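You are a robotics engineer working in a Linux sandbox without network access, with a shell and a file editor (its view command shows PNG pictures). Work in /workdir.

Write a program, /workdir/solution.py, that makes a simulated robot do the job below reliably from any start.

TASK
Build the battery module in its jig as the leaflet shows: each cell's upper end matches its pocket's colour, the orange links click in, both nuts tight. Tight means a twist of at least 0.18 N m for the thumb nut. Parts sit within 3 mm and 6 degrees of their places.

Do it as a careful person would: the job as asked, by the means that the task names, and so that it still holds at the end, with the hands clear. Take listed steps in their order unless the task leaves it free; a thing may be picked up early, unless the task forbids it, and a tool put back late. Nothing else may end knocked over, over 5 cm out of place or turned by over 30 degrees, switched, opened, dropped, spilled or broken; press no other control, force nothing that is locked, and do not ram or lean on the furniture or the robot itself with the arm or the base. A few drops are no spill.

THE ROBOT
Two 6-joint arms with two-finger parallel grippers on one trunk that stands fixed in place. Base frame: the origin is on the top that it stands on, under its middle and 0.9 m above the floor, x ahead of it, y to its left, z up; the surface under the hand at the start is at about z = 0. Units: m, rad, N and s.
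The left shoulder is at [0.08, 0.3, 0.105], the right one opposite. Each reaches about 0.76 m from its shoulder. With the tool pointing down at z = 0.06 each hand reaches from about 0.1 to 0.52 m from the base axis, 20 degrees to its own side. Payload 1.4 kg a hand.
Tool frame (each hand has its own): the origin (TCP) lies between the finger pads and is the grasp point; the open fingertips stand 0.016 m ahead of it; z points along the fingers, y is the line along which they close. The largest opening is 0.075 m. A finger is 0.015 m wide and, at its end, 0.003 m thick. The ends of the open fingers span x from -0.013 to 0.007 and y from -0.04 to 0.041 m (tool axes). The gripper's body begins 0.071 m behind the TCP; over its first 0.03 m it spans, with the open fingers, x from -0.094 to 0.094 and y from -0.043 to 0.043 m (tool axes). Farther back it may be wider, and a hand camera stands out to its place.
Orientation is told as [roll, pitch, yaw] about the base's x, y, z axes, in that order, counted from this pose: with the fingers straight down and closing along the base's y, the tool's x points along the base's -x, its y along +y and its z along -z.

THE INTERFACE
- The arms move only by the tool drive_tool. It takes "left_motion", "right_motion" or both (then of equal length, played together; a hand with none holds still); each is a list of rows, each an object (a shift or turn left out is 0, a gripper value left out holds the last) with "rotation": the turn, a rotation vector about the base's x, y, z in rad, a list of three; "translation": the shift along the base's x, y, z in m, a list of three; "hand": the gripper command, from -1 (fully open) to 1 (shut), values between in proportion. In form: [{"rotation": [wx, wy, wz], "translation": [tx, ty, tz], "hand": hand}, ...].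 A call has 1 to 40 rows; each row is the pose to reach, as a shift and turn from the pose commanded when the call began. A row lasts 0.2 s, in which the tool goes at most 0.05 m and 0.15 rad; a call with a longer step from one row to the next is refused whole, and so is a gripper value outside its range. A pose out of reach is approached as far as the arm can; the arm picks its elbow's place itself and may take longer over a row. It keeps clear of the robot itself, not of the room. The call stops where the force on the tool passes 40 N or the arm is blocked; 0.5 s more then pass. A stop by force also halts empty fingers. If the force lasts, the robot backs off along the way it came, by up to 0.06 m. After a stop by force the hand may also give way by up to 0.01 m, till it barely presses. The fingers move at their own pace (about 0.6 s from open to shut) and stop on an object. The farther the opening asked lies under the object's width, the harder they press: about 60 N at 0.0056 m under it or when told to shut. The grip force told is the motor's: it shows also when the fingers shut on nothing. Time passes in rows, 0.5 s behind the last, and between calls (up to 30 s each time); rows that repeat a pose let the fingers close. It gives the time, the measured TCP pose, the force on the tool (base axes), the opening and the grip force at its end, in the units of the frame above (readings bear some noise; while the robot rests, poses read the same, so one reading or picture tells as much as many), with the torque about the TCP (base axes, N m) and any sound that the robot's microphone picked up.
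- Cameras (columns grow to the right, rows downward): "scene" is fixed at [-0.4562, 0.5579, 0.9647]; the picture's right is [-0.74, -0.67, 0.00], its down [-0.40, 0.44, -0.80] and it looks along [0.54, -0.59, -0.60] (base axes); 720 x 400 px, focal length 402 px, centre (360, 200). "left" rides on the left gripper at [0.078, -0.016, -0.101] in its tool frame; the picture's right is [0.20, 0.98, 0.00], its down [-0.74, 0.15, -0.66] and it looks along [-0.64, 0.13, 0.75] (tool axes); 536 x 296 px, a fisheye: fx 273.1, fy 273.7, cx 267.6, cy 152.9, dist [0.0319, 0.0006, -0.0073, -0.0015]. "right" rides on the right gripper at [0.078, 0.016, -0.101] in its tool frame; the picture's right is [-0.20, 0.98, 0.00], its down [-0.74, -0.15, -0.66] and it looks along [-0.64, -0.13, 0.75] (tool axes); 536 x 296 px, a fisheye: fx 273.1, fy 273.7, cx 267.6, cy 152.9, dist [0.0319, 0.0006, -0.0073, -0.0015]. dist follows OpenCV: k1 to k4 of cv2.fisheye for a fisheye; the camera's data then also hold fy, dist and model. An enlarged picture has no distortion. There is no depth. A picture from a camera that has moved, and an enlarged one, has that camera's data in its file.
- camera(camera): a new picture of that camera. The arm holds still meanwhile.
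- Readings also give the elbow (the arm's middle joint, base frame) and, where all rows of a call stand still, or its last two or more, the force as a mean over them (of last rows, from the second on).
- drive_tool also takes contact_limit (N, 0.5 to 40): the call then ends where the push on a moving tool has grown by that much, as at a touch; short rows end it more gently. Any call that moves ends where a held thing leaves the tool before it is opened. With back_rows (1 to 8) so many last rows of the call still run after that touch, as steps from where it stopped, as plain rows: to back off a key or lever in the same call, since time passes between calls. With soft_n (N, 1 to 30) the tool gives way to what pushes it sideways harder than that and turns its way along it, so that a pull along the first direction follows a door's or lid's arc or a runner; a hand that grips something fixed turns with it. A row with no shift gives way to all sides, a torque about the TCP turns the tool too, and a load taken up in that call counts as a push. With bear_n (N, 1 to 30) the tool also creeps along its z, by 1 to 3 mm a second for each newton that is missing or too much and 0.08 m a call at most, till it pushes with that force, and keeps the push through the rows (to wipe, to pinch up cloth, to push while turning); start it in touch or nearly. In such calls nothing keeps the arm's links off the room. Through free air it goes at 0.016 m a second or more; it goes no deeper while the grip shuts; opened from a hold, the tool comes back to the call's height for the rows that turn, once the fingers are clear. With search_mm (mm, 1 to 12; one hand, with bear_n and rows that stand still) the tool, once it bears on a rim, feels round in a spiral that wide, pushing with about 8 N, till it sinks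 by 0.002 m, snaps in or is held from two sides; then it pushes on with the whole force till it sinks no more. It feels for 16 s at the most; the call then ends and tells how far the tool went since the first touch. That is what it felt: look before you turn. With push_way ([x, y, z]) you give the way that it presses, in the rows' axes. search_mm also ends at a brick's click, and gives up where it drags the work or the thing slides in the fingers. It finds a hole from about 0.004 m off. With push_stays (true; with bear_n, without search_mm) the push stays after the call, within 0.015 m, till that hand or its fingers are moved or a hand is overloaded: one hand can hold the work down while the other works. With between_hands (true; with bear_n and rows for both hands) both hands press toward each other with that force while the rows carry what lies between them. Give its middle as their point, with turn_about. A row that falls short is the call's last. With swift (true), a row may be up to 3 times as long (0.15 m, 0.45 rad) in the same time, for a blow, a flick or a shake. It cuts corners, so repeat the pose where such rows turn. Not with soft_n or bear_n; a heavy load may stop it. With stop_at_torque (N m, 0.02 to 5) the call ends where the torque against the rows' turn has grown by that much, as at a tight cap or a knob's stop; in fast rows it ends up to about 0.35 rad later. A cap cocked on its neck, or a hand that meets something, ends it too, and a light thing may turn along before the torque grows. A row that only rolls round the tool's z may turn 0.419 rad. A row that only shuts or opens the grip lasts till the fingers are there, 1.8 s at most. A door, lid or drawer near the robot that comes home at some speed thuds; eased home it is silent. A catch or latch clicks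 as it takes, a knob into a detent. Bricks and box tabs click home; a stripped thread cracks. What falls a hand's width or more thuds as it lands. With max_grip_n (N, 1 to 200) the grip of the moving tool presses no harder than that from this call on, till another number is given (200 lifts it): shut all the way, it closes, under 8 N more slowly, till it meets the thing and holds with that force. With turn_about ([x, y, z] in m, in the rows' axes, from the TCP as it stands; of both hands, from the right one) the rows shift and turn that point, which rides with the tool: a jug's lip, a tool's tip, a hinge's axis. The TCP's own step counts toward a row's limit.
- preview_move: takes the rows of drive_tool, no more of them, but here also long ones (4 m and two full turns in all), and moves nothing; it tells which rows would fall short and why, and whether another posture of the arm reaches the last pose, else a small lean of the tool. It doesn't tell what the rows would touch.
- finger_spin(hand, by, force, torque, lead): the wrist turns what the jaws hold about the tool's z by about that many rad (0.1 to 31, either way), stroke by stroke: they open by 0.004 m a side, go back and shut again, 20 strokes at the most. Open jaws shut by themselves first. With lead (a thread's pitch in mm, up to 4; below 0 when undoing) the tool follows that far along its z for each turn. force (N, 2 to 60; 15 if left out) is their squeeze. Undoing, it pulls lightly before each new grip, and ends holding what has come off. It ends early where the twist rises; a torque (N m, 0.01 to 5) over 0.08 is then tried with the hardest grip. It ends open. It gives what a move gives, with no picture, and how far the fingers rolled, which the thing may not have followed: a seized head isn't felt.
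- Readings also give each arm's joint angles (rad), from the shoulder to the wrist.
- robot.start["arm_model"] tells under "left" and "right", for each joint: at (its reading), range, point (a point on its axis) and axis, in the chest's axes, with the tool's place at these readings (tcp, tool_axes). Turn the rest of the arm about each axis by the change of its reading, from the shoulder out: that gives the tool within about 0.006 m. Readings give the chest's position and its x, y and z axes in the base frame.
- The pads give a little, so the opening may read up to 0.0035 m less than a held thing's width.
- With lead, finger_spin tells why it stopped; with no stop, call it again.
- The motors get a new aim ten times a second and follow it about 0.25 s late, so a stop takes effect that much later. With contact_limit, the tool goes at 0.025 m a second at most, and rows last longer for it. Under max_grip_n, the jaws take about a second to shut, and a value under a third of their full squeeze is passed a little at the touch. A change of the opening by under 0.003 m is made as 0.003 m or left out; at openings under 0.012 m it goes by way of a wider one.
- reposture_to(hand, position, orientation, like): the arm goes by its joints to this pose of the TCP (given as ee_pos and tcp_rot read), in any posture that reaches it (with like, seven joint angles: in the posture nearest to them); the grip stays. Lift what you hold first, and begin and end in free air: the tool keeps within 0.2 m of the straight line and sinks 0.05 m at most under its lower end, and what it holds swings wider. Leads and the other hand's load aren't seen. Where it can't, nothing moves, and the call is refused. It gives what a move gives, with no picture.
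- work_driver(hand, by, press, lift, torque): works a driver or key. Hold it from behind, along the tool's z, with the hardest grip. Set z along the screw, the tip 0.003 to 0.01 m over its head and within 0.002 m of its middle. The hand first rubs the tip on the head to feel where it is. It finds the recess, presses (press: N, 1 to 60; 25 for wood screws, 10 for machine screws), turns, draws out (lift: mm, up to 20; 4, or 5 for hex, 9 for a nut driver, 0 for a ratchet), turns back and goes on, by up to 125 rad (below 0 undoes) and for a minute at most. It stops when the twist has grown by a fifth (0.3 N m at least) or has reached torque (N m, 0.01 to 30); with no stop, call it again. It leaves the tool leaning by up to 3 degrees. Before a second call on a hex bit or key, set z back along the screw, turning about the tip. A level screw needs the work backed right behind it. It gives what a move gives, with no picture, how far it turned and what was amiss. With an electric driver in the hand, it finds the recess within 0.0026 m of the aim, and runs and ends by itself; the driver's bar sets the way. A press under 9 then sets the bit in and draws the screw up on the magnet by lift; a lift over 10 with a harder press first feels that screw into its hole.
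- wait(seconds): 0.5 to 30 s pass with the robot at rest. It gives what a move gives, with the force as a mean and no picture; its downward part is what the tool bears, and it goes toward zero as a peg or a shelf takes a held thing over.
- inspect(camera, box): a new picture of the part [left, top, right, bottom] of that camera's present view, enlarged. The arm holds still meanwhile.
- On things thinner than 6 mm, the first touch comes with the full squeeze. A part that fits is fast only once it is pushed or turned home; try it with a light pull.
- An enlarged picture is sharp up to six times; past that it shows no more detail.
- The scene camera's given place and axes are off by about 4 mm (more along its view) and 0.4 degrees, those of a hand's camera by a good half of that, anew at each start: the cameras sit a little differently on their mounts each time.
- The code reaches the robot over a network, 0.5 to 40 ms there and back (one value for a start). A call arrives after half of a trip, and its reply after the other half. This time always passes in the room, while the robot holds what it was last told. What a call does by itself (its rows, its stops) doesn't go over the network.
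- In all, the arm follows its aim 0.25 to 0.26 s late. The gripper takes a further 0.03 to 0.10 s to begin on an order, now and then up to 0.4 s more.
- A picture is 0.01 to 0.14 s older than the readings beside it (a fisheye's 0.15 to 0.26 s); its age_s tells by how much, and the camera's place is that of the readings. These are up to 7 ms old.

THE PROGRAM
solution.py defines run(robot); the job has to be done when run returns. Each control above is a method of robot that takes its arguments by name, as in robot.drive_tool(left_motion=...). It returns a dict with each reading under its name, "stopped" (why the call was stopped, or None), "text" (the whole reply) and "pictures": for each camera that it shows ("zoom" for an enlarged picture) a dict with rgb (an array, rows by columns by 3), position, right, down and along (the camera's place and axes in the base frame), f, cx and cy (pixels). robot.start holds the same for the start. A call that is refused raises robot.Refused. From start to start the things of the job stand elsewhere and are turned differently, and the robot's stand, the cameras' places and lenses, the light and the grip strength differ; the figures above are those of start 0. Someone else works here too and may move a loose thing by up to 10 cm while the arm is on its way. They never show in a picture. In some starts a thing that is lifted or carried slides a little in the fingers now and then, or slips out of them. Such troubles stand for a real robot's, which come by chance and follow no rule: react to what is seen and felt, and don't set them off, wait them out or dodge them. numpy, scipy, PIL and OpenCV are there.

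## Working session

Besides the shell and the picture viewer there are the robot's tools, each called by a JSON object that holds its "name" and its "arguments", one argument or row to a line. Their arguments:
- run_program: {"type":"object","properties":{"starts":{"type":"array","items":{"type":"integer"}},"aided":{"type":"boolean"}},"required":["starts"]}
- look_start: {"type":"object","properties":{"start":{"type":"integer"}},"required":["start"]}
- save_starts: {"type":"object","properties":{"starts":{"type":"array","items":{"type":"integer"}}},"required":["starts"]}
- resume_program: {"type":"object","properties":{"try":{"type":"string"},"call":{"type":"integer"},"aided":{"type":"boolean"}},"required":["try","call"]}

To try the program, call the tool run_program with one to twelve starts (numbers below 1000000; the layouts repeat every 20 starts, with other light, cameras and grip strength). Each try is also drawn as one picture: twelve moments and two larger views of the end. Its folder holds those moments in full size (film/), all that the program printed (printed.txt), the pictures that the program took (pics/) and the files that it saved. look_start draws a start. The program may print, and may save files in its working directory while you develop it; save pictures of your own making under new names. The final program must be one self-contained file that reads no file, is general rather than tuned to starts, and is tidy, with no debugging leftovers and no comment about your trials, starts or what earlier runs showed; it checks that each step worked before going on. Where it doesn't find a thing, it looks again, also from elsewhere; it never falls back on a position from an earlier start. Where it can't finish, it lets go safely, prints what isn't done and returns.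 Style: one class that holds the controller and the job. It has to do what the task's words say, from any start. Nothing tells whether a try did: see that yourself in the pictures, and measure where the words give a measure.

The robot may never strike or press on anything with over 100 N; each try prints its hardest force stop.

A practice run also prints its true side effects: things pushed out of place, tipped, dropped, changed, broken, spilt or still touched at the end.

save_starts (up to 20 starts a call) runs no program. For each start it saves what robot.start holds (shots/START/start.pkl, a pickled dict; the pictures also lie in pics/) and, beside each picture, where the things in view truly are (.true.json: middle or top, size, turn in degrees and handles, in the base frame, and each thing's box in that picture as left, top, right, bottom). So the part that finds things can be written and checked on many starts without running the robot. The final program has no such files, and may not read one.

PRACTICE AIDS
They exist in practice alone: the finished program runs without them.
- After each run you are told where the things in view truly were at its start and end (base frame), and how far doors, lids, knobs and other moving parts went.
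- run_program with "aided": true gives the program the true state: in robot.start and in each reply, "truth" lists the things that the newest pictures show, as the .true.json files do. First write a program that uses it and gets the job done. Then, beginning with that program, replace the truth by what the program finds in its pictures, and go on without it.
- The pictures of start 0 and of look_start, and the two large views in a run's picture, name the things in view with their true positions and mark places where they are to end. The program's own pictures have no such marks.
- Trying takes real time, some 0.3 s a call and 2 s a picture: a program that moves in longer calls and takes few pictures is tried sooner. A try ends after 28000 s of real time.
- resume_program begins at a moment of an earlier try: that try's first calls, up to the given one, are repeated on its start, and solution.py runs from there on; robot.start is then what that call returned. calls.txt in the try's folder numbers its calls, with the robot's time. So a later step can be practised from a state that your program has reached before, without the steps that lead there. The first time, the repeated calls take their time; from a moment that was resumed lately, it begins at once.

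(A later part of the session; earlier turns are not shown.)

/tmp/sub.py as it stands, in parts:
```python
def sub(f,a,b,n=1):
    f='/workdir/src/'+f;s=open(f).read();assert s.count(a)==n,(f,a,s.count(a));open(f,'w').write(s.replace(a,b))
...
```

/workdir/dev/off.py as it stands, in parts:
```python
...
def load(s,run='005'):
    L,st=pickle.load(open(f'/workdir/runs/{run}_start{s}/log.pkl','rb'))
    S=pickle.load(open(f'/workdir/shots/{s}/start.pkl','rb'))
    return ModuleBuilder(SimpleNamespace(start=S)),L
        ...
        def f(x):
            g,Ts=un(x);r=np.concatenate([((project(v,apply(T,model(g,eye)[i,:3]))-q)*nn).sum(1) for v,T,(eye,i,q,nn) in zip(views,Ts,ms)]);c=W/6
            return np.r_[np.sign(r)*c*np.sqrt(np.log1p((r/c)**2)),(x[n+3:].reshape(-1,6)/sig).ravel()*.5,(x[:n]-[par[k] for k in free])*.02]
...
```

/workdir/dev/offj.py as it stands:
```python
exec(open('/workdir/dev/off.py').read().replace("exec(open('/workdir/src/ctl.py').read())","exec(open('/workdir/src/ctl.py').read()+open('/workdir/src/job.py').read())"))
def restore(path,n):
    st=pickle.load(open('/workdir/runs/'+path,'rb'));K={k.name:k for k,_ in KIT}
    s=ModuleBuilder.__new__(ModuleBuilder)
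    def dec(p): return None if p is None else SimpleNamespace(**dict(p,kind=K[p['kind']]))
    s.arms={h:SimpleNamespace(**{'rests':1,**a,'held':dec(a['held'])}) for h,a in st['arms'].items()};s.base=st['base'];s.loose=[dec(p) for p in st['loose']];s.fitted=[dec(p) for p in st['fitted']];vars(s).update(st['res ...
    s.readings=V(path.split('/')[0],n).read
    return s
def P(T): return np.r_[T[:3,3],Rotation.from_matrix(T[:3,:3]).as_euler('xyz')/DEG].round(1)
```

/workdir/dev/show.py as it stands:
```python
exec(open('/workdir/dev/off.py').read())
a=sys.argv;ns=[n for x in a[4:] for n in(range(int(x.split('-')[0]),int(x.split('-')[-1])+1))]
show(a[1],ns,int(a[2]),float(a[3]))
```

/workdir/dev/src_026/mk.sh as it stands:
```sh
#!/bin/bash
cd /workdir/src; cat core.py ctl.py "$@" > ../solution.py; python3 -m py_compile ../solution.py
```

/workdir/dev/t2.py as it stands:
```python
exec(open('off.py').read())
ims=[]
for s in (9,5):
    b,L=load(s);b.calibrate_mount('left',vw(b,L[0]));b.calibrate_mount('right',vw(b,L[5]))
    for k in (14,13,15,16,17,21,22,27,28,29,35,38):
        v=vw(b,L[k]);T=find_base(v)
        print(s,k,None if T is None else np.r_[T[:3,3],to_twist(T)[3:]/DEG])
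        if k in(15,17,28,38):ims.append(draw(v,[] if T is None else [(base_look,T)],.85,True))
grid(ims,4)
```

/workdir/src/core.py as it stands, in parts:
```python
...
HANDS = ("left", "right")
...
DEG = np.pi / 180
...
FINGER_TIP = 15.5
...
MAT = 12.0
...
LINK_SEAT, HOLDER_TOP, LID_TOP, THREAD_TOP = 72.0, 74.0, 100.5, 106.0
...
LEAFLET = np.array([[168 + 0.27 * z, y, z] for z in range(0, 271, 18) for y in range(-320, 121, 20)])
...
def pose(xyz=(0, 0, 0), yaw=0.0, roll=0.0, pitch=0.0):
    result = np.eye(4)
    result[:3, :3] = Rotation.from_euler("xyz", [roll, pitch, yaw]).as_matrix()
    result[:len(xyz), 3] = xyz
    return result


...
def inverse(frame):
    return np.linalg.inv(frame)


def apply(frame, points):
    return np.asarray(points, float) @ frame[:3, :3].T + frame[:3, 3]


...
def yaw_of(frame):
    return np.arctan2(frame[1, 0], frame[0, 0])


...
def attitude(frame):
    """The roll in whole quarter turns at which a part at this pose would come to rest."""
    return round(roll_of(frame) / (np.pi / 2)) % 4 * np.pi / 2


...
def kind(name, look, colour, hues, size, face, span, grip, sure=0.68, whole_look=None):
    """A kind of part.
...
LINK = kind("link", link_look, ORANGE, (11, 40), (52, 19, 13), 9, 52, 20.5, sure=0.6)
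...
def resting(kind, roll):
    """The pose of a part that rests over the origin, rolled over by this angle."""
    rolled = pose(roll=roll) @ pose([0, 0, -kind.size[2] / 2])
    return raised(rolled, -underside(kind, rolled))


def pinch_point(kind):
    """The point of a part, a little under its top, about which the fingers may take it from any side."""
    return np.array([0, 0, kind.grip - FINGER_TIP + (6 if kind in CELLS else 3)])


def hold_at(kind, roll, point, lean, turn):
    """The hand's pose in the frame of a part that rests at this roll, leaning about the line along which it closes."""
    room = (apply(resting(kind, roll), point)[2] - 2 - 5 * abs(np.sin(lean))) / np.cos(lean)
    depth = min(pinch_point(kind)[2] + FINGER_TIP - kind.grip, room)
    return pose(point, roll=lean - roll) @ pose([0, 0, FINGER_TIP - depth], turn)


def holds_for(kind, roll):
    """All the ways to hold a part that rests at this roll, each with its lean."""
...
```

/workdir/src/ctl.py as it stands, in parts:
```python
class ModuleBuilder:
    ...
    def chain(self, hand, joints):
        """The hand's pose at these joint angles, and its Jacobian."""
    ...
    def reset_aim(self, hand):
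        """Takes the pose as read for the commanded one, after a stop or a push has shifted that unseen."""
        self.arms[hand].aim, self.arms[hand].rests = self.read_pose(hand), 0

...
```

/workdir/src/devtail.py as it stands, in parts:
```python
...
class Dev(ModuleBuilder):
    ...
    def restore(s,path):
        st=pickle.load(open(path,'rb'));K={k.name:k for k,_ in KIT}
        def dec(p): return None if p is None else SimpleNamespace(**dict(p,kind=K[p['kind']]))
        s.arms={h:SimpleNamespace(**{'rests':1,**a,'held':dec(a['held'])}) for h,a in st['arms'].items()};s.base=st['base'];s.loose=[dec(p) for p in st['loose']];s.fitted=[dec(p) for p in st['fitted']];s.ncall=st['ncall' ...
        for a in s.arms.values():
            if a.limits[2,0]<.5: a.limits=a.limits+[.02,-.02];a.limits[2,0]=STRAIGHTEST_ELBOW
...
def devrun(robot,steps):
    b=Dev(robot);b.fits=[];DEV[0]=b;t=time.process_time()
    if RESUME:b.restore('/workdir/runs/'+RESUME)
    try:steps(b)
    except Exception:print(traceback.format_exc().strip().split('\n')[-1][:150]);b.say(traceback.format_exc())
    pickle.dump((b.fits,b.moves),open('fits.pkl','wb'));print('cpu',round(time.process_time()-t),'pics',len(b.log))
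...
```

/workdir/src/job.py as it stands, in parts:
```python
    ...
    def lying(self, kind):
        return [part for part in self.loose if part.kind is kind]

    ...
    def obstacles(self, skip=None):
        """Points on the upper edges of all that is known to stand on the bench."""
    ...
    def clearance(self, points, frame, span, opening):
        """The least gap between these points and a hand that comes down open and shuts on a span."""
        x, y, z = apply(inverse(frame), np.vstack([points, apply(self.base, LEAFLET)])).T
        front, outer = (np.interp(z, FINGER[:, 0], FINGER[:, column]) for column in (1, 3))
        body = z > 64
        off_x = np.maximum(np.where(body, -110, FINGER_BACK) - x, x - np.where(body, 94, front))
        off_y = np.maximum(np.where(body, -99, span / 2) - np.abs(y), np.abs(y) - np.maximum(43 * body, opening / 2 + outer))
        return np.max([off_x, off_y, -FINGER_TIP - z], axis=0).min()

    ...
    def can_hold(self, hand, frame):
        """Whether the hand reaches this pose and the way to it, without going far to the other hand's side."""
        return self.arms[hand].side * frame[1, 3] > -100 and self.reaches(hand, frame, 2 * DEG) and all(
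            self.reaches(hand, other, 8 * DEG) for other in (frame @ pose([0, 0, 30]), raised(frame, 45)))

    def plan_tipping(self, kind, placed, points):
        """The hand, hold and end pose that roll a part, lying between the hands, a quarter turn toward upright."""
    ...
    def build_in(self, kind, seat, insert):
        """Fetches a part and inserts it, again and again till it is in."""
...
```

View /tmp/m.png

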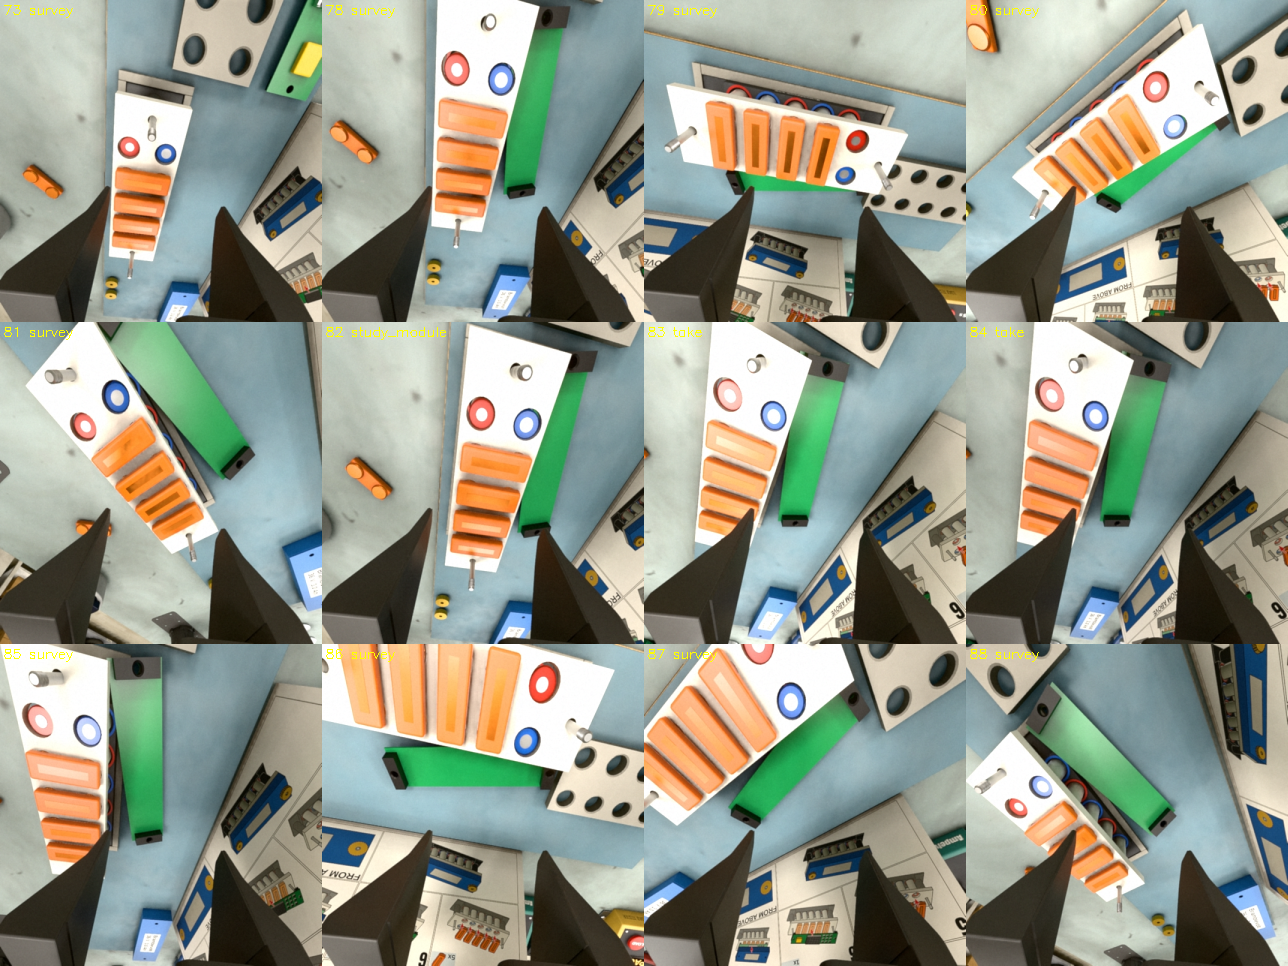

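```bash
cd /workdir; cat > /tmp/t4.py <<'E'
exec(open('/tmp/t2.py').read().split("if __name__")[0])
s=restore('030_start31/ck_684.pkl',73);s.dice=np.random.default_rng(0)
print([(p.kind.name,P(p.pose)) for p in s.loose])
part=s.lying(LINK)[0];kind=LINK;roll=attitude(part.pose);points=s.obstacles(part);side=1
for way,x,y in itertools.product((10, 20, 0, -15), (250, 230, 270), (-55, -35, -75)):
    spot=pose([x, side * y, MAT], (90 + side * way) * DEG) @ resting(kind, roll)
    r=s.plan_tipping(kind,spot,points)
    hold = hold_at(kind, roll, pinch_point(kind), 40*DEG, -np.pi / 2);X,Y,_=apply(spot,pinch_point(kind))
    end = pose([X, Y, MAT], yaw_of(spot)) @ resting(kind, roll - np.pi / 2 + 7*DEG)
    print(way,x,y,r and r[0],[round(s.clearance(points,f@hold,52,66)) for f in(spot,end)],[(s.can_hold(h,spot@hold),s.can_hold(h,end@hold)) for h in HANDS] if 0 else [''.join('01'[bool(s.can_hold(h,f@hold))] for f in (spot,end)) for h in HANDS])
for hold,lean in holds_for(kind,roll): print(P(part.pose@hold),round(s.clearance(points,part.pose@hold,52,61)),[bool(s.can_hold(h,part.pose@hold)) for h in HANDS])
E
python3 /tmp/t4.py
```

```text
[('protection board', array([399. , 334.4,  13.5,   0. ,  -0.1,   0.5])), ('thumb nut', array([ 241. , -187.6,   11.6,    0. ,   -0. ,    3.3])), ('thumb nut', array([ 240.5, -139.1,   11.4,    0. ,   -0. ,   -4.8])), ('lid', array([ 397.5, -214.1,    7.8,   -0.3,   -0. ,    0.8])), ('link', array([135.5,  80.4,  13.8, 177.8,   1.3, -42.7]))]
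10 250 -55 None [-59, 29] ['01', '01']
10 250 -35 None [-59, 12] ['01', '01']
10 250 -75 None [-59, 10] ['01', '01']
10 230 -55 None [-46, 29] ['01', '01']
10 230 -35 None [-46, 13] ['01', '01']
10 230 -75 None [-45, 16] ['01', '01']
10 270 -55 None [-56, 23] ['01', '01']
10 270 -35 None [-56, 13] ['01', '01']
10 270 -75 None [-56, 14] ['01', '01']
20 250 -55 None [-52, 22] ['11', '01']
20 250 -35 None [-52, 13] ['11', '01']
20 250 -75 None [-52, 9] ['01', '01']
20 230 -55 None [-39, 27] ['11', '01']
20 230 -35 None [-39, 12] ['11', '01']
20 230 -75 None [-39, 13] ['11', '01']
20 270 -55 None [-59, 26] ['01', '01']
20 270 -35 None [-59, 12] ['01', '01']
20 270 -75 None [-59, 20] ['01', '01']
0 250 -55 None [-53, 30] ['01', '01']
0 250 -35 None [-53, 10] ['01', '01']
0 250 -75 None [-53, 14] ['01', '01']
0 230 -55 None [-48, 32] ['01', '11']
0 230 -35 None [-48, 12] ['01', '01']
0 230 -75 None [-48, 16] ['01', '11']
0 270 -55 None [-53, 25] ['01', '01']
0 270 -35 None [-53, 10] ['01', '01']
0 270 -75 None [-53, 14] ['01', '01']
-15 250 -55 None [-55, 18] ['01', '11']
-15 250 -35 None [-56, 6] ['01', '11']
-15 250 -75 None [-55, 16] ['01', '11']
-15 230 -55 None [-41, 27] ['01', '11']
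-15 230 -35 None [-41, 8] ['01', '11']
-15 230 -75 None [-40, 13] ['01', '11']
-15 270 -55 None [-53, 19] ['01', '11']
-15 270 -35 None [-53, 0] ['01', '11']
-15 270 -75 None [-53, 19] ['01', '11']
[ 135.7   80.5   18.3   -1.3   -2.2 -132.7] -9 [True, False]
[135.7  80.5  18.3   1.3   2.2  47.3] -2 [True, True]
[ 138.2   83.1   19.    -1.4  -17.1 -132.3] -21 [True, False]
[138.2  83.1  19.    1.4  17.1  47.7] -14 [True, True]
[ 133.3   77.9   19.2   -1.4   12.8 -133. ] 43 [True, False]
[133.3  77.9  19.2   1.4 -12.8  47. ] 24 [True, True]
[ 140.8   86.    18.5   -1.6  -32.1 -131.9] -38 [True, False]
[140.8  86.   18.5   1.6  32.1  48.1] -33 [True, False]
[ 130.7   75.    19.    -1.5   27.8 -133.4] 46 [True, False]
[130.7  75.   19.    1.5 -27.8  46.6] 43 [False, True]
```

```bash
cd /workdir/src; python3 - <<'E'
exec(open('/tmp/sub.py').read())
sub('job.py','return np.max([off_x, off_y, -FINGER_TIP - z], axis=0).min()','return np.max([off_x, off_y, -FINGER_TIP - z, z - 130], axis=0).min()')
E
cd ..; cat >> /tmp/t4.py <<'E'
chain(s,part)
E
python3 /tmp/t4.py | tail -42 | grep -v None | cut -c1-250; cd src; cat > x4.py <<'E'
RESUME='030_start31/ck_684.pkl'
def run(robot):
    def steps(b):
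        for h in HANDS: b.reset_aim(h)
        b.build_in(LINK,pose([0,56,LINK_SEAT]),b.insert_link)
        print('done')
    devrun(robot,steps)
E
./mk.sh job.py devtail.py x4.py
```

```text
0 230 -55 right [4, 32] ['01', '11']
-15 230 -55 right [9, 27] ['01', '11']
-15 230 -35 right [12, 8] ['01', '11']
-15 230 -75 right [5, 13] ['01', '11']
[ 135.7   80.5   18.3   -1.3   -2.2 -132.7] -9 [True, False]
[135.7  80.5  18.3   1.3   2.2  47.3] -2 [True, True]
[ 138.2   83.1   19.    -1.4  -17.1 -132.3] -21 [True, False]
[138.2  83.1  19.    1.4  17.1  47.7] -14 [True, True]
[ 133.3   77.9   19.2   -1.4   12.8 -133. ] 43 [True, False]
[133.3  77.9  19.2   1.4 -12.8  47. ] 24 [True, True]
[ 140.8   86.    18.5   -1.6  -32.1 -131.9] -32 [True, False]
[140.8  86.   18.5   1.6  32.1  48.1] -24 [True, False]
[ 130.7   75.    19.    -1.5   27.8 -133.4] 46 [True, False]
[130.7  75.   19.    1.5 -27.8  46.6] 43 [False, True]
   link [135.5  80.4  13.8 177.8   1.3 -42.7] -> ('left', array([ 133.3,   77.9,   19.2,   -1.4,   12.8, -133. ]), (array([230., -55.,  25., 180.,   0.,  90.]), array([233.6, -55. ,  30.3,   0. ,  15. ,   0. ]))) 0.2
   link [230. -55.  25. 180.   0.  90.] -> ('right', array([240.1, -55. ,  29.1,   0. ,  40. ,   0. ]), (array([223.5, -55. ,  23. ,  97. ,   0. ,  90. ]), array([220.7, -55. ,  33.6,  -0. , -43. ,   0. ]))) 0.0
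   link [223.5 -55.   21.5  90.    0.   90. ] -> ('right', array([231.5, -55. ,  34. ,   0. ,   0. , 180. ]), (array([223.7, -53.3,  21.5,  90. ,   0. ,  75. ]), array([231.4, -55.4,  34. ,   0. ,   0. , 165. ]))) 0.2
   link [223.7 -53.3  21.5  90.    0.   75. ] -> ('right', array([239.2, -57.5,  31.1,   0. ,  40. , -15. ]), (array([230.7, -55.2,  13.2,   7. ,   0. ,  75. ]), array([223.4, -53.2,  30.2,  -0. , -43. , -15. ]))) 0.0
```

```bash
cd /workdir; cat > /tmp/t5.py <<'E'
exec(open('/tmp/t4.py').read().split("for way")[0])
def worst(points,frame):
    allp=np.vstack([points,apply(s.base,LEAFLET)]);global LEAFLET_
    keep=LEAFLET.copy();LEAFLET[:]=9999
    c=[s.clearance(p[None],frame,52,66) for p in allp];LEAFLET[:]=keep;i=np.argmin(c);return round(c[i]),allp[i].round(),apply(inverse(frame),allp[i]).round()
for way,x,y in ((0,230,-55),(20,250,-55),(20,230,-35),(-15,250,-55)):
    spot=pose([x, side * y, MAT], (90 + side * way) * DEG) @ resting(kind, roll)
    hold = hold_at(kind, roll, pinch_point(kind), 40*DEG, -np.pi / 2)
    print(way,x,y,P(spot@hold),worst(points,spot@hold))
E
python3 /tmp/t5.py
```

```text
[('protection board', array([399. , 334.4,  13.5,   0. ,  -0.1,   0.5])), ('thumb nut', array([ 241. , -187.6,   11.6,    0. ,   -0. ,    3.3])), ('thumb nut', array([ 240.5, -139.1,   11.4,    0. ,   -0. ,   -4.8])), ('lid', array([ 397.5, -214.1,    7.8,   -0.3,   -0. ,    0.8])), ('link', array([135.5,  80.4,  13.8, 177.8,   1.3, -42.7]))]
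0 230 -55 [240.1 -55.   29.1   0.   40.    0. ] (4, array([ 372., -119.,   34.]), array([ 98., -64.,  88.]))
20 250 -55 [259.5 -51.5  29.1   0.   40.   20. ] (-9, array([310.,  15.,  31.]), array([53., 46., 47.]))
20 230 -35 [239.5 -31.5  29.1   0.   40.   20. ] (-21, array([319.,  35.,  31.]), array([73., 35., 64.]))
-15 250 -55 [259.8 -57.6  29.1   0.   40.  -15. ] (-5, array([ 366., -123.,   34.]), array([ 89., -35.,  81.]))
```

{"name": "resume_program", "arguments": {
  "try": "030_start31",
  "call": 684
}}

```text
start 31: the program ran to its end; ended at 1139 s after 134 calls; force stops 0; side effects: none; picture: runs/031_start31/film.png
truly, at the start (base frame, m): module cell middle [0.284, 0.401, 0.045], turned -90.0 degrees; module cell middle [0.284, 0.329, 0.045], turned -90.0 degrees; module cell middle [0.284, 0.365, 0.045], turned -90.0 degrees; module cell middle [0.284, 0.293, 0.045], turned -90.0 degrees; module cell middle [0.284, 0.257, 0.045], turned -90.0 degrees; module cell middle [0.328, 0.401, 0.045], turned -90.0 degrees; module cell middle [0.328, 0.329, 0.045], turned -90.0 degrees; module cell middle [0.328, 0.365, 0.045], turned -90.0 degrees; module cell middle [0.328, 0.293, 0.045], turned -90.0 degrees; module cell middle [0.328, 0.257, 0.045], turned -90.0 degrees; upper cell holder middle [0.356, 0.127, 0.018], turned -90.0 degrees; protection board middle [0.386, 0.329, 0.023], turned -90.0 degrees; module lid middle [0.382, -0.214, 0.026], turned -90.0 degrees; cell link middle [0.286, -0.132, 0.019], turned -90.0 degrees; cell link middle [0.286, -0.17, 0.019], turned -90.0 degrees; cell link middle [0.286, -0.208, 0.019], turned -90.0 degrees
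truly, at the end (base frame, m): module cell middle [0.272, 0.155, 0.05], turned -89.0 degrees; module cell middle [0.273, 0.071, 0.05], turned -120.0 degrees; module cell middle [0.272, 0.099, 0.05], turned -44.0 degrees; module cell middle [0.239, 0.155, 0.05], turned -90.0 degrees; module cell middle [0.239, 0.071, 0.05], turned -115.0 degrees; module cell middle [0.272, 0.183, 0.05], turned -89.0 degrees; module cell middle [0.239, 0.183, 0.05], turned -90.0 degrees; module cell middle [0.272, 0.127, 0.05], turned -90.0 degrees; module cell middle [0.239, 0.127, 0.05], turned -90.0 degrees; module cell middle [0.239, 0.099, 0.05], turned 2.0 degrees; upper cell holder middle [0.255, 0.127, 0.08], turned -90.0 degrees; protection board middle [0.386, 0.329, 0.023], turned -90.0 degrees; module lid middle [0.382, -0.214, 0.026], turned -90.0 degrees; cell link middle [0.255, 0.071, 0.089], turned -90.0 degrees; cell link middle [0.255, 0.099, 0.089], turned -89.0 degrees; cell link middle [0.255, 0.127, 0.089], turned -90.0 degrees
done
cpu 19 pics 30
```

```bash
cd /workdir; grep -E "noticed|PLAN|DROPPED|<< (take|let_go|press|insert)|LOWER|out of reach|fit (gauge|track)" runs/031_start31/dev.txt | cut -c1-200;python3 - <<'E'
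import pickle,numpy as np
f,m=pickle.load(open('/workdir/runs/031_start31/fits.pkl','rb'))
F=np.array([np.linalg.norm(x[5]) for x in m]);i=np.argsort(-F)[:8];print([(int(k),m[k][1],m[k][5]) for k in i])
E
python3 dev/show.py 031_start31 6 0.4 0-29
```

```text
[684 t946 p0] PLAN link [136, 80, 14, 178, 1, -43] ('left', [133, 78, 19, -1, 13, -133], ([230, -55, 25, 180, 0, 90], [234, -55, 30, 0, 15, 0])) 0.2
[686 t950 p1] noticed lin(133,77,2)ASTRAY[178, 1, -42]
[688 t955 p1]     l 2 [123.5  65.3  68.8] [  -0.3   11.8 -132.2] slack [0. 0. 0.] [0. 0. 0.] F [2.0, 0.8, 6.3]  w 60.9 0.2   ["left hand out of reach, approached as far as the arm can: row 1 (row 1: t
[689 t955 p1]     l 2 [123.5  65.3  68.8] [  -0.3   11.9 -132.2] slack [0. 0. 0.] [0. 0. 0.] F [1.9, 1.4, 7.3]  w 60.9 0.1   ["left hand out of reach, approached as far as the arm can: row 1 (row 1: t
[690 t955 p2]   fit track 74 0.8 d [0.8 0.5 0.9] [ 2.   7.9 -1.2]
[692 t957 p3]   fit track 70 0.76 d [ 0.9 -0.3 -2.5] [-1.2 -7.   0.8]
[693 t958 p3]     l 5 [131.6  75.5  20.6] [  -4.5   12.6 -133.5] slack [0. 0. 0.] [0. 0. 0.] F [-0.7, 2.0, 3.1]  w 60.9 0.0   ["left hand out of reach, approached as far as the arm can: row 3 (row 3: 
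[695 t960 p3]     l 2 [130.9  75.4  20.4] [  -4.5   12.4 -133.6] slack [0. 0. 0.] [0. 0. 0.] F [0.2, -0.8, 4.2]  w 60.9 0.2   ["left hand out of reach, approached as far as the arm can: row 1 (row 1: 
[696 t960 p4]   fit track 66 0.72 d [-2.2  1.9  0.4] [-0.4 -1.4 -0.4]
[697 t961 p4]     l 2 [130.9  75.4  20.4] [  -4.5   12.6 -133.6] slack [0. 0. 0.] [0. 0. 0.] F [-0.8, 0.6, 4.2]  w 60.9 0.1   ["left hand out of reach, approached as far as the arm can: row 1 (row 1: 
[698 t961 p4]     l 2 [130.9  75.4  20.4] [  -4.5   12.6 -133.6] slack [0. 0. 0.] [0. 0. 0.] F [0.1, -0.6, 3.8]  w 60.9 0.1   ["left hand out of reach, approached as far as the arm can: row 1 (row 1: 
[699 t962 p4]     l 2 [130.9  75.4  20.4] [  -4.5   12.6 -133.6] slack [0. 0. 0.] [0. 0. 0.] F [-0.3, -0.6, 4.4]  w 60.9 0.1   ["left hand out of reach, approached as far as the arm can: row 1 (row 1:
[701 t965 p4] << take True
[704 t972 p5]   fit gauge 50 0.75 d [-0.  -0.4 -0.5] [1.  0.6 0.3]
[704 t972 p5]   fit gauge 48 0.71 d [0.3 0.4 0.8] [ 0.1  2.9 -0.8]
[704 t972 p5]   fit gauge 49 0.73 d [1.5 0.4 0.5] [ 0.3 -2.8 -0. ]
[704 t972 p5]   fit gauge 43 0.64 d [ 3.1  0.7 -0.4] [ 0.1 -7.3  0.7]
[704 t972 p5]   fit gauge 15 0.21 d [-0.6  0.2  0.1] [ 0.2 -0.7  0.1]
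[704 t972 p5]   fit gauge 15 0.21 d [0.2 0.3 0.4] [-0.1 -2.   0.4]
[704 t972 p5]   fit gauge 39 0.58 d [2.1 0.4 1.6] [-0.4  2.6 -0.9]
[704 t972 p5]   fit gauge 38 0.56 d [3.2 0.1 1.4] [-0.4 -3.7 -0. ]
[704 t972 p5]   fit gauge 17 0.23 d [ 0.8 -0.2 -0.1] [-0.  -0.4  0.2]
[704 t972 p5]   fit gauge 11 0.15 d [ 0.3 -0.9 -0.2] [-1.7  0.8  1.3]
[704 t972 p5]   fit gauge 14 0.19 d [ 1.4 -0.1 -0.1] [-0.9  0.7  0.6]
[704 t972 p5]   fit gauge 35 0.49 d [ 3.5 -0.2  1. ] [ 0.6 -1.6 -0.4]
[704 t972 p5]   fit gauge 17 0.22 d [ 0.3 -0.5  0.1] [-0.1  0.   0.1]
[704 t972 p5]   fit gauge 15 0.19 d [ 2.  -0.2  0. ] [-1.1  1.   1.7]
[704 t972 p5]   fit gauge 11 0.14 d [0.9 0.5 0.1] [ 0.1 -0.4  0.4]
[704 t972 p5]   fit gauge 13 0.15 d [-0.8 -0.2 -0. ] [ 0.6 -0.7 -0.7]
[704 t972 p5]   fit gauge 15 0.18 d [-0.6  1.1 -0. ] [ 0.3  0.  -0.5]
[704 t972 p5]   fit gauge 13 0.15 d [-0.4 -0.2 -0.6] [-0.   0.4 -0.1]
[704 t972 p5]   fit gauge 14 0.16 d [-0.1 -1.2 -0.9] [ 1.6  0.8 -2.1]
[704 t972 p5]   fit gauge 15 0.17 d [-1.2 -0.1 -0.1] [ 0.7  0.  -0.5]
[704 t972 p5]   fit gauge 23 0.25 d [-2.7  0.1 -0.4] [ 1.3  1.3 -1. ]
[704 t972 p5]   fit gauge 39 0.59 d [-3.4 -0.5  0. ] [ 0.7  5.6 -0.7]
[704 t972 p5]   fit gauge 48 0.72 d [-1.1 -0.4 -0.6] [ 1.1  5.5 -0.2]
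[704 t972 p5]   fit gauge 50 0.75 d [-0.  -0.4 -0.5] [1.  0.6 0.3]
[704 t972 p5]   fit gauge 47 0.71 d [ 1.1 -0.5 -0.9] [-0.1 -4.6  0.7]
[704 t972 p5]   fit gauge 40 0.63 d [ 2.8 -0.6  0.4] [-0.6 -0.5  0.8]
[704 t972 p5]   fit gauge 41 0.61 d [-1.4 -0.3  0.7] [ 0.3  5.9 -0.9]
[704 t972 p5]   fit gauge 38 0.56 d [-0.3  0.6  0.7] [-0.7  0.5 -0.4]
[704 t972 p5]   fit gauge 47 0.69 d [1.5 0.3 1.6] [0.5 0.7 0.3]
[704 t972 p5]   fit gauge 46 0.68 d [2.7 0.2 1. ] [-0.4 -4.   0.8]
[704 t972 p5]   fit gauge 24 0.33 d [ 0.2 -0.3 -0.5] [-0.3  0.9  0.8]
[704 t972 p5]   fit gauge 36 0.51 d [0.  0.7 0.9] [ 0.1  3.3 -0.8]
[704 t972 p5]   fit gauge 36 0.51 d [1.4 0.3 0.8] [-0.6 -1.2 -0.2]
[704 t972 p5]   fit gauge 35 0.5 d [ 3.6 -0.1  0.6] [-0.3 -1.   0.4]
[704 t972 p5]   fit gauge 25 0.33 d [ 1.9 -0.1 -0.1] [-0.6  1.2 -0. ]
[704 t972 p5]   fit gauge 21 0.28 d [-0.6  0.1  0.1] [-0.3  0.   0.3]
[704 t972 p5]   fit gauge 33 0.45 d [1.9 0.5 1.3] [ 0.1  2.6 -0.7]
[704 t972 p5]   fit gauge 37 0.46 d [2.9 0.  0.9] [-0.6 -3.5  0.3]
[704 t972 p5]   fit gauge 24 0.3 d [0.5 0.2 0.8] [ 0.3 -0.1 -0.1]
[704 t972 p5]   fit gauge 22 0.28 d [1.1 0.2 0.4] [ 1.1  0.2 -0.4]
[704 t972 p5]   fit gauge 17 0.2 d [ 0.3  0.8 -0.4] [ 0.3  0.9 -1.3]
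[704 t972 p5]   fit gauge 19 0.29 d [-2.9 -1.6 -1. ] [ 0.9  0.4 -1.9]
[704 t972 p5]   fit gauge 13 0.2 d [-3.2 -0.6 -1.3] [ 0.   0.5 -0.1]
[704 t972 p5]   fit gauge 47 0.71 d [-4.5 -0.4 -0.4] [0.2 0.8 0.1]
[704 t972 p5]   fit gauge 41 0.63 d [-2.7 -1.5 -0.3] [-0.3  1.3  0.3]
[704 t972 p5]   fit gauge 41 0.63 d [-1.7 -1.3  0.6] [-0.5 -0.5  0.9]
[704 t972 p5]   fit gauge 32 0.47 d [-3.6 -1.  -0.9] [ 0.3  3.6 -0.8]
[704 t972 p5]   fit gauge 30 0.44 d [-3.2 -0.7 -0.4] [-0.1  3.4 -1. ]
[704 t972 p5]   fit gauge 49 0.71 d [-2.8  0.2  1. ] [-0.   0.9  0.1]
[704 t972 p5]   fit gauge 42 0.64 d [-1.4 -1.1  1.2] [-0.9 -0.9  0.4]
[704 t972 p5]   fit gauge 40 0.62 d [-0.1 -1.1  1.6] [-1.1 -2.2  1. ]
[704 t972 p5]   fit gauge 40 0.53 d [-1.8 -0.1 -1.4] [ 0.2  1.7 -1. ]
[704 t972 p5]   fit gauge 39 0.57 d [-1.8 -0.2  0.6] [-0.4  5.1 -0.3]
[704 t972 p5]   fit gauge 33 0.47 d [-0.6  0.2  0.9] [0.4 1.7 0.2]
[704 t972 p5]   fit gauge 35 0.51 d [0.8 0.7 1. ] [-1.1 -0.4  0.4]
[704 t972 p5]   fit gauge 29 0.43 d [ 2.2 -0.3  0.8] [-0.2 -1.8  1. ]
[704 t972 p5]   fit gauge 30 0.39 d [-0.4  0.2  0.7] [ 1.   1.  -0.6]
[704 t972 p5]   fit gauge 37 0.47 d [-0.1  0.5  0.5] [-0.2  3.3 -0.4]
[704 t972 p5]   fit gauge 39 0.52 d [1.4 0.4 1. ] [0.2 1.5 0.2]
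[704 t972 p5]   fit gauge 39 0.49 d [2.7 0.4 0.3] [-0.1 -3.2  0.8]
[704 t972 p5]   fit gauge 25 0.3 d [0.3 0.  0.2] [ 0.2  0.5 -0.5]
[704 t972 p5] noticed thu(243,-185,-0) thu(242,-136,-0)
[707 t977 p6]   fit gauge 48 0.73 d [ 0.1 -0.  -0.3] [-0.2 -1.1  0. ]
[707 t977 p6]   fit gauge 43 0.66 d [ 0.2 -0.2  1.2] [ 0.2  0.9 -0.9]
[707 t977 p6]   fit gauge 33 0.48 d [-0.1  0.3  0.4] [-0.2  4.3  0.1]
[707 t977 p6]   fit gauge 35 0.52 d [ 1.6 -0.3  0.5] [-0.9  2.   0.5]
[707 t977 p6]   fit gauge 35 0.51 d [ 2.9 -0.5 -0.3] [-0.9 -2.7  0.9]
[707 t977 p6]   fit gauge 18 0.25 d [2.  0.4 0.3] [-1.   2.7  1.7]
[707 t977 p6]   fit gauge 37 0.51 d [-0.4 -0.1 -0.2] [-0.4  3.2 -0.6]
[707 t977 p6]   fit gauge 37 0.51 d [ 0.9 -0.1 -0.2] [-0.4 -2.1 -0. ]
[707 t977 p6]   fit gauge 37 0.51 d [ 2.   0.3 -0.2] [-0.4 -7.3  0.6]
[707 t977 p6]   fit gauge 25 0.33 d [0.1 0.  0.1] [ 0.  -0.5  0.4]
[707 t977 p6]   fit gauge 13 0.17 d [-0.   0.7  0.4] [ 0.6 -1.3 -0.7]
[707 t977 p6]   fit gauge 36 0.47 d [0.7 0.  0.2] [ 0.6 -0.7 -0.2]
[707 t977 p6]   fit gauge 42 0.56 d [2.7 0.2 0. ] [-0.7 -2.9  0. ]
[707 t977 p6]   fit gauge 18 0.23 d [0.9 0.6 0.1] [ 0.8 -0.1 -1.3]
[707 t977 p6]   fit gauge 20 0.24 d [-0.   0.   0.4] [-1.1  0.3  1.5]
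[707 t977 p6]   fit gauge 16 0.18 d [-0.7 -0.3 -0.6] [-1.8  2.7  1.7]
[707 t977 p6]   fit gauge 35 0.43 d [ 2.5 -0.   0.6] [ 0.1 -0.5 -0.3]
[707 t977 p6]   fit gauge 15 0.18 d [ 0.4  0.4 -0. ] [-0.8  0.8  0.8]
[707 t977 p6]   fit gauge 14 0.16 d [0.1 0.3 0.3] [-1.7 -0.5  3. ]
[707 t977 p6]   fit gauge 20 0.22 d [-1.3  0.3  0.2] [-0.1 -0.5  0.5]
[707 t977 p6]   fit gauge 28 0.3 d [-1.9  0.3 -0.4] [-0.5  5.   0.4]
[707 t977 p6]   fit gauge 40 0.61 d [-1.6 -0.1 -0.3] [ 0.1  2.7 -1.3]
[707 t977 p6]   fit gauge 42 0.64 d [-0.5 -0.2  0.3] [ 0.3 -2.4 -0.8]
[707 t977 p6]   fit gauge 48 0.73 d [ 0.1 -0.  -0.3] [-0.2 -1.1  0. ]
[707 t977 p6]   fit gauge 25 0.37 d [-0.1 -0.5  0.6] [ 3.2 -3.6 -3.3]
[707 t977 p6]   fit gauge 38 0.56 d [0.  0.6 0.2] [-0.9 -1.6  1.5]
[707 t977 p6]   fit gauge 44 0.65 d [-0.6 -0.5 -0.5] [ 0.9 -1.  -0.7]
[707 t977 p6]   fit gauge 40 0.59 d [0.1 0.  1.5] [-0.1  1.1 -0.3]
[707 t977 p6]   fit gauge 38 0.53 d [-0.8  0.3  0.5] [-0.7  2.9  0.5]
[707 t977 p6]   fit gauge 37 0.54 d [ 0.4  0.  -0.2] [-0.4 -2.2  1.1]
[707 t977 p6]   fit gauge 32 0.46 d [ 1.8 -0.3 -0.9] [-1.  -5.3  1.6]
[707 t977 p6]   fit gauge 36 0.51 d [0.2 0.1 0.7] [ 0.1  1.7 -1. ]
[707 t977 p6]   fit gauge 35 0.47 d [-0.6  0.2  0.7] [0.2 4.4 0.2]
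[707 t977 p6]   fit gauge 38 0.51 d [1.1 0.2 0.8] [-0.5  2.7  0.5]
[707 t977 p6]   fit gauge 39 0.53 d [2.2 0.2 0.6] [-1.1 -2.2  0.9]
[707 t977 p6]   fit gauge 23 0.32 d [ 2.8  0.2 -0. ] [-0.4 -0.3  0. ]
[707 t977 p6]   fit gauge 37 0.46 d [-0.8  0.7  0.4] [ 0.4  4.4 -0.3]
[707 t977 p6]   fit gauge 34 0.44 d [1.3 0.5 0.4] [0.2 3.6 0.2]
[707 t977 p6]   fit gauge 37 0.44 d [2.9 0.1 0.4] [-0.8  0.9  0.5]
[707 t977 p6]   fit gauge 22 0.28 d [0.9 0.7 0.3] [ 0.9 -0.7 -0.5]
[707 t977 p6]   fit gauge 17 0.2 d [-0.6  0.4  0.7] [ 0.6 -1.3 -0.3]
[707 t977 p6]   fit gauge 13 0.19 d [-2.6 -0.6 -0.9] [ 1.4  2.1 -1.9]
[707 t977 p6]   fit gauge 40 0.59 d [-4.2  0.3 -1.4] [ 0.2 -0.9 -0.8]
[707 t977 p6]   fit gauge 38 0.57 d [-2.4 -0.4 -1.4] [-0.  -1.8  0.2]
[707 t977 p6]   fit gauge 38 0.55 d [-0.5  0.  -1.5] [-0.  -0.8  0.6]
[707 t977 p6]   fit gauge 46 0.69 d [-1.1  0.5  1.2] [-0.6  0.8  0.9]
[707 t977 p6]   fit gauge 41 0.59 d [-3.5 -0.3 -1.2] [ 0.5  3.  -0.9]
[707 t977 p6]   fit gauge 40 0.58 d [-2.4 -0.6 -0.3] [ 0.3 -0.9 -0.7]
[707 t977 p6]   fit gauge 41 0.6 d [-0.2 -0.  -0.4] [-0.3 -0.6 -0.1]
[707 t977 p6]   fit gauge 44 0.68 d [-0.9 -0.8  1.4] [-0.3 -1.6  0.5]
[707 t977 p6]   fit gauge 41 0.63 d [ 0.4 -0.3  2. ] [-0.7 -2.4  1. ]
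[707 t977 p6]   fit gauge 49 0.67 d [-1.9  0.4 -0.6] [ 0.6  1.7 -0.7]
[707 t977 p6]   fit gauge 47 0.64 d [-0.3  0.4 -0.8] [ 0.6 -2.  -0.4]
[707 t977 p6]   fit gauge 32 0.46 d [-0.2 -0.2  1.4] [ 0.9  0.5 -0.2]
[707 t977 p6]   fit gauge 22 0.31 d [ 0.5 -0.2  0.4] [ 2.9 -1.4 -3.4]
[707 t977 p6]   fit gauge 34 0.46 d [-0.5  0.2  0.2] [-1.3 -1.   1.5]
[707 t977 p6]   fit gauge 43 0.53 d [-0.1 -0.1  1.1] [ 0.1  1.9 -1. ]
[707 t977 p6]   fit gauge 47 0.61 d [1.4 0.6 0.8] [-0.3 -1.7 -0.7]
[707 t977 p6]   fit gauge 34 0.44 d [-1.1  0.4 -0.2] [-0.3  3.1  0.5]
[707 t977 p6]   fit gauge 37 0.48 d [0.1 1.4 0.4] [-0.4  0.4  1.1]
[707 t977 p6]   fit gauge 35 0.44 d [ 1.5  1.3 -0.3] [-1.5 -1.9  1.4]
[709 t980 p6] PLAN link [230, -56, 25, 180, 0, 90] ('right', [240, -56, 29, 0, 40, 0], ([223, -56, 23, 97, 0, 90], [220, -56, 34, 0, -43, 0])) 0.0
[713 t989 p7] noticed lin(228,-55,11)ASTRAY[176, 1, 90] thu(239,-183,-0) thu(239,-135,-0)
[716 t994 p8]   fit track 79 0.86 d [-2.4  0.4  3.2] [0.8 2.6 0.1]
[719 t997 p9]   fit track 75 0.82 d [-0.8  0.9  0.9] [1.8 1.4 0.2]
[723 t1000 p10]   fit track 75 0.82 d [-0.6  0.7 -0.7] [ 0.6 -0.9  0. ]
[728 t1006 p10] << take True
[731 t1011 p11]   fit gauge 58 0.82 d [ 0.5  0.3 -0.9] [-0.3  1.2 -0.6]
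[731 t1011 p11] noticed thu(243,-133,-1)
[734 t1017 p12]   fit gauge 53 0.76 d [-0.6 -0.   0.1] [-0.3 -0.1  0.2]
[736 t1021 p12] PLAN link [223, -55, 22, 90, 0, 90] ('right', [231, -55, 34, 0, 0, -180], ([224, -53, 22, 90, 0, 75], [231, -55, 34, 0, 0, 165])) 0.2
[739 t1029 p13] noticed lin(222,-60,7)ASTRAY[85, 0, 89] thu(242,-183,-0) thu(242,-135,-0)
[742 t1034 p14]   fit track 77 0.96 d [-0.6  2.4  1.8] [ 0.1  1.4 -0. ]
[745 t1036 p15]   fit track 75 0.94 d [ 0.3 -0.1  0.4] [ 0.2  0.9 -0.1]
[749 t1040 p16]   fit track 72 0.99 d [0.1 0.3 0.4] [-0.8  1.1  0.4]
[753 t1045 p16] << take True
[756 t1048 p17]   fit gauge 49 0.86 d [-0.5  0.2  0.5] [0.6 2.1 0.3]
[756 t1048 p17] noticed thu(242,-182,-1) thu(241,-134,-0)
[759 t1052 p18]   fit gauge 54 0.93 d [ 0.3 -0.2  0.4] [-0.7 -1.2  0. ]
[761 t1055 p18] PLAN link [224, -53, 22, 90, 0, 75] ('right', [240, -57, 31, 0, 40, -15], ([231, -55, 13, 7, 0, 75], [224, -53, 30, 0, -43, -15])) 0.0
[764 t1063 p19] noticed lin(223,-56,12)ASTRAY[94, -2, 75] thu(240,-184,-0) thu(240,-136,-0)
[768 t1069 p20]   fit track 57 0.71 d [-3.3  1.1 -3.6] [-1.5 -9.3 -2. ]
[770 t1070 p21]   fit track 70 0.92 d [-0.5  1.1  1.5] [-2.2  0.8  0.9]
[774 t1074 p22]   fit track 64 0.9 d [ 1.5 -0.4  1.5] [-1.8 -4.3  0.2]
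[778 t1078 p22] << take True
[781 t1083 p23]   fit gauge 39 0.76 d [-0.8 -0.3  0.5] [-1.1 -2.2  0.1]
[781 t1083 p23] noticed thu(243,-133,-0)
[784 t1088 p24]   fit gauge 37 0.73 d [ 0.  -1.1  0.2] [ 0.9  1.4 -0.4]
[784 t1088 p24]   fit gauge 28 0.5 d [ 0.6 -0.2 -0.1] [ 1.6  4.2 -0.1]
[784 t1088 p24]   fit gauge 27 0.49 d [ 0.5 -0.1  1.5] [ 0.1 -1.2 -0.2]
[784 t1088 p24]   fit gauge 31 0.6 d [ 0.4 -1.1  2.9] [-1.4 -6.8 -0. ]
[784 t1088 p24]   fit gauge 23 0.26 d [-0.9 -2.1 -1.3] [2.6 3.1 0.2]
[784 t1088 p24]   fit gauge 35 0.49 d [-1.9 -6.  -2. ] [-4.2  0.5  1.6]
[784 t1088 p24]   fit gauge 24 0.41 d [1.5 0.4 2. ] [ 1.   2.  -0.1]
[784 t1088 p24]   fit gauge 30 0.51 d [ 1.4 -0.4  3.7] [-0.3 -2.5 -0.2]
[784 t1088 p24]   fit gauge 17 0.31 d [-0.6 -0.4 -1.7] [-2.9  4.2  0.5]
[784 t1088 p24]   fit gauge 26 0.46 d [ 0.   1.  -1.7] [-0.8  0.4  0.4]
[784 t1088 p24]   fit gauge 24 0.33 d [-0.5  0.3 -0.5] [-4.4  0.2  1.7]
[784 t1088 p24]   fit gauge 17 0.29 d [ 1.6 -0.5  3.3] [-1.7 -3.1  0.1]
[784 t1088 p24]   fit gauge 28 0.47 d [ 0.8  0.3 -2.8] [ 3.7 11.3 -0. ]
[784 t1088 p24]   fit gauge 27 0.46 d [ 0.6  0.2 -1.3] [ 2.3  6.3 -0.1]
[784 t1088 p24]   fit gauge 34 0.6 d [ 0.1 -0.   0. ] [0.3 0.7 0.1]
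[784 t1088 p24]   fit gauge 34 0.47 d [-0.1 -0.8  0.4] [-0.1 -1.   0.4]
[784 t1088 p24]   fit gauge 15 0.22 d [-0.6 -3.  -0. ] [-1.1  3.2  0. ]
[784 t1088 p24]   fit gauge 37 0.55 d [ 0.7 -2.8 -1. ] [ 2.8 10.4 -0.5]
[784 t1088 p24]   fit gauge 30 0.5 d [0.9 0.2 0.6] [2.  4.9 0.1]
[784 t1088 p24]   fit gauge 38 0.58 d [ 0.  -2.2  1.9] [-0.5  0.1  0.3]
[784 t1088 p24]   fit gauge 57 0.63 d [-0.1 -2.   2.4] [ 0.1 -0.2  0.1]
[784 t1088 p24]   fit gauge 36 0.68 d [ 0.3 -1.2 -3.2] [ 3.4 10.2 -0.2]
[784 t1088 p24]   fit gauge 36 0.69 d [-0.4 -0.5 -1.4] [ 1.7  5.3 -0.3]
[784 t1088 p24]   fit gauge 37 0.73 d [ 0.  -1.1  0.2] [ 0.9  1.4 -0.4]
[784 t1088 p24]   fit gauge 38 0.76 d [0.4 0.4 1.6] [-0.6 -3.7 -0.2]
[784 t1088 p24]   fit gauge 38 0.58 d [ 1.1 -0.8  1.2] [ 0.7 -1.7 -0.7]
[784 t1088 p24]   fit gauge 30 0.51 d [-0.2  0.1 -1.6] [ 1.2  2.7 -0.2]
[784 t1088 p24]   fit gauge 29 0.5 d [-0.4  0.1  0. ] [-0.3 -2.6 -0.1]
[784 t1088 p24]   fit gauge 25 0.43 d [0.1 0.7 1.4] [-1.8 -7.9  0.2]
[784 t1088 p24]   fit gauge 26 0.49 d [ 0.3 -1.4  3.2] [-2.9 -4.1  0.5]
[784 t1088 p24]   fit gauge 43 0.61 d [-1.3  0.8  3. ] [ 2.8  7.7 -0.8]
[784 t1088 p24]   fit gauge 33 0.53 d [ 0.5 -0.   0.6] [ 0.8  1.6 -0.5]
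[784 t1088 p24]   fit gauge 31 0.52 d [ 0.5 -0.2  2.2] [-0.7 -3.9 -0.3]
[784 t1088 p24]   fit gauge 26 0.4 d [-0.6 -0.9  1. ] [ 2.6  1.1 -0.4]
[784 t1088 p24]   fit gauge 21 0.23 d [-0.5  0.  -1.1] [ 2.5  2.1 -0.5]
[784 t1088 p24]   fit gauge 38 0.52 d [-0.6  0.4 -2.3] [-2.5 -1.   0.9]
[784 t1088 p24]   fit gauge 32 0.52 d [ 1.  -0.9  2.8] [ 0.5  0.5 -0.5]
[784 t1088 p24]   fit gauge 32 0.52 d [ 1.5 -0.7  4.3] [-1.  -5.1 -0.5]
[784 t1088 p24]   fit gauge 37 0.58 d [ 0.3  1.1 -3.3] [ 2.1  5.2 -0.1]
[784 t1088 p24]   fit gauge 40 0.63 d [ 0.1  1.6 -1.9] [ 0.5 -0.2 -0.2]
[784 t1088 p24]   fit gauge 28 0.31 d [-0.5 -1.  -1. ] [-2.1  0.9  0.9]
[784 t1088 p24]   fit gauge 14 0.26 d [1.5 0.5 1.2] [5.3 4.3 0.4]
[784 t1088 p24]   fit gauge 11 0.2 d [-1.1  0.4 -1.1] [-4.3 -2.8  0.4]
[784 t1088 p24]   fit gauge 39 0.71 d [-0.   1.1 -3.6] [0.9 1.9 0. ]
[784 t1088 p24]   fit gauge 55 0.81 d [-1.   0.2 -2.9] [ 1.1  2.2 -0.3]
[784 t1088 p24]   fit gauge 56 0.82 d [ 0.3 -0.3 -2.3] [-0.6 -4.2 -0.4]
[784 t1088 p24]   fit gauge 17 0.3 d [-0.9  0.2 -0. ] [-2.4 -4.3 -0.1]
[784 t1088 p24]   fit gauge 45 0.79 d [ 0.5  0.8 -2.8] [ 2.1  6.9 -0.2]
[784 t1088 p24]   fit gauge 41 0.75 d [-0.   0.7 -1.2] [ 0.7  1.3 -0.2]
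[784 t1088 p24]   fit gauge 42 0.79 d [-1.4  0.6 -0.4] [ 1.2  2.4 -0.1]
[784 t1088 p24]   fit gauge 51 0.72 d [-0.3 -0.5  0.2] [-0.7 -3.8 -0.2]
[784 t1088 p24]   fit gauge 38 0.64 d [ 0.7 -0.2 -2.4] [ 2.9  9.7 -0. ]
[784 t1088 p24]   fit gauge 38 0.67 d [ 0.1 -0.8 -0.6] [ 1.6  4.8 -0.2]
[784 t1088 p24]   fit gauge 42 0.75 d [ 0.  -0.4  1. ] [ 0.2 -0.2 -0.2]
[784 t1088 p24]   fit gauge 60 0.83 d [-2.  -0.1  1.9] [ 1.6  3.  -0.1]
[784 t1088 p24]   fit gauge 42 0.57 d [-1.9 -0.4  2.1] [ 1.1  2.2 -0.3]
[784 t1088 p24]   fit gauge 34 0.5 d [-0.8 -0.9 -0.9] [ 0.4  0.1 -0.6]
[784 t1088 p24]   fit gauge 34 0.53 d [-1.  -0.1  0.9] [-1.1 -4.8 -0.1]
[784 t1088 p24]   fit gauge 28 0.46 d [-0.3 -0.3  2.2] [-2.6 -9.9 -0. ]
[784 t1088 p24]   fit gauge 11 0.19 d [ 0.2 -1.4  3. ] [-4.8 -4.3  0.5]
[784 t1088 p24]   fit gauge 33 0.45 d [-0.2 -0.8  2.6] [ 4.6  3.1 -0.9]
[790 t1101 p25] noticed thu(241,-187,-0) thu(240,-138,-0)
[791 t1101 p26]   fit track 74 0.93 d [-6.  -3.9  0.7] [ 0.   0.  -0.3]
[794 t1105 p27]   fit track 78 0.97 d [-1.   0.3 -0.2] [-0.   0.   0.2]
[797 t1108 p28]   fit track 80 1.0 d [ 1.7  0.1 -0.1] [-0.   0.   0.4]
[802 t1114 p28] << take True
[806 t1120 p29]   fit gauge 54 0.92 d [ 0.3 -0.1  0.1] [ 0.5 -0.5  0.1]
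[808 t1123 p29] LOWER True ('link', np.float64(1.1))
[811 t1126 p30]   fit track 63 0.79 d [ 0.3  0.4 -0.6] [ 0.  -0.  -0.9]
[811 t1126 p30] << let_go True
[818 t1139 p30] << press_link True
[818 t1139 p30] << insert_link True
[(101, 'press_link', [2.5, 0.2, 19.4]), (4, 'take', [-0.6, -0.9, 13.4]), (100, 'press_link', [2.2, 0.0, 10.6]), (31, 'take', [5.5, -0.5, 5.6]), (3, 'take', [1.9, 1.4, 7.3]), (14, 'set_down', [-4.8, 5.1, -2.6]), (30, 'take', [4.6, -1.3, 4.8]), (2, 'take', [2.0, 0.8, 6.3])]
```

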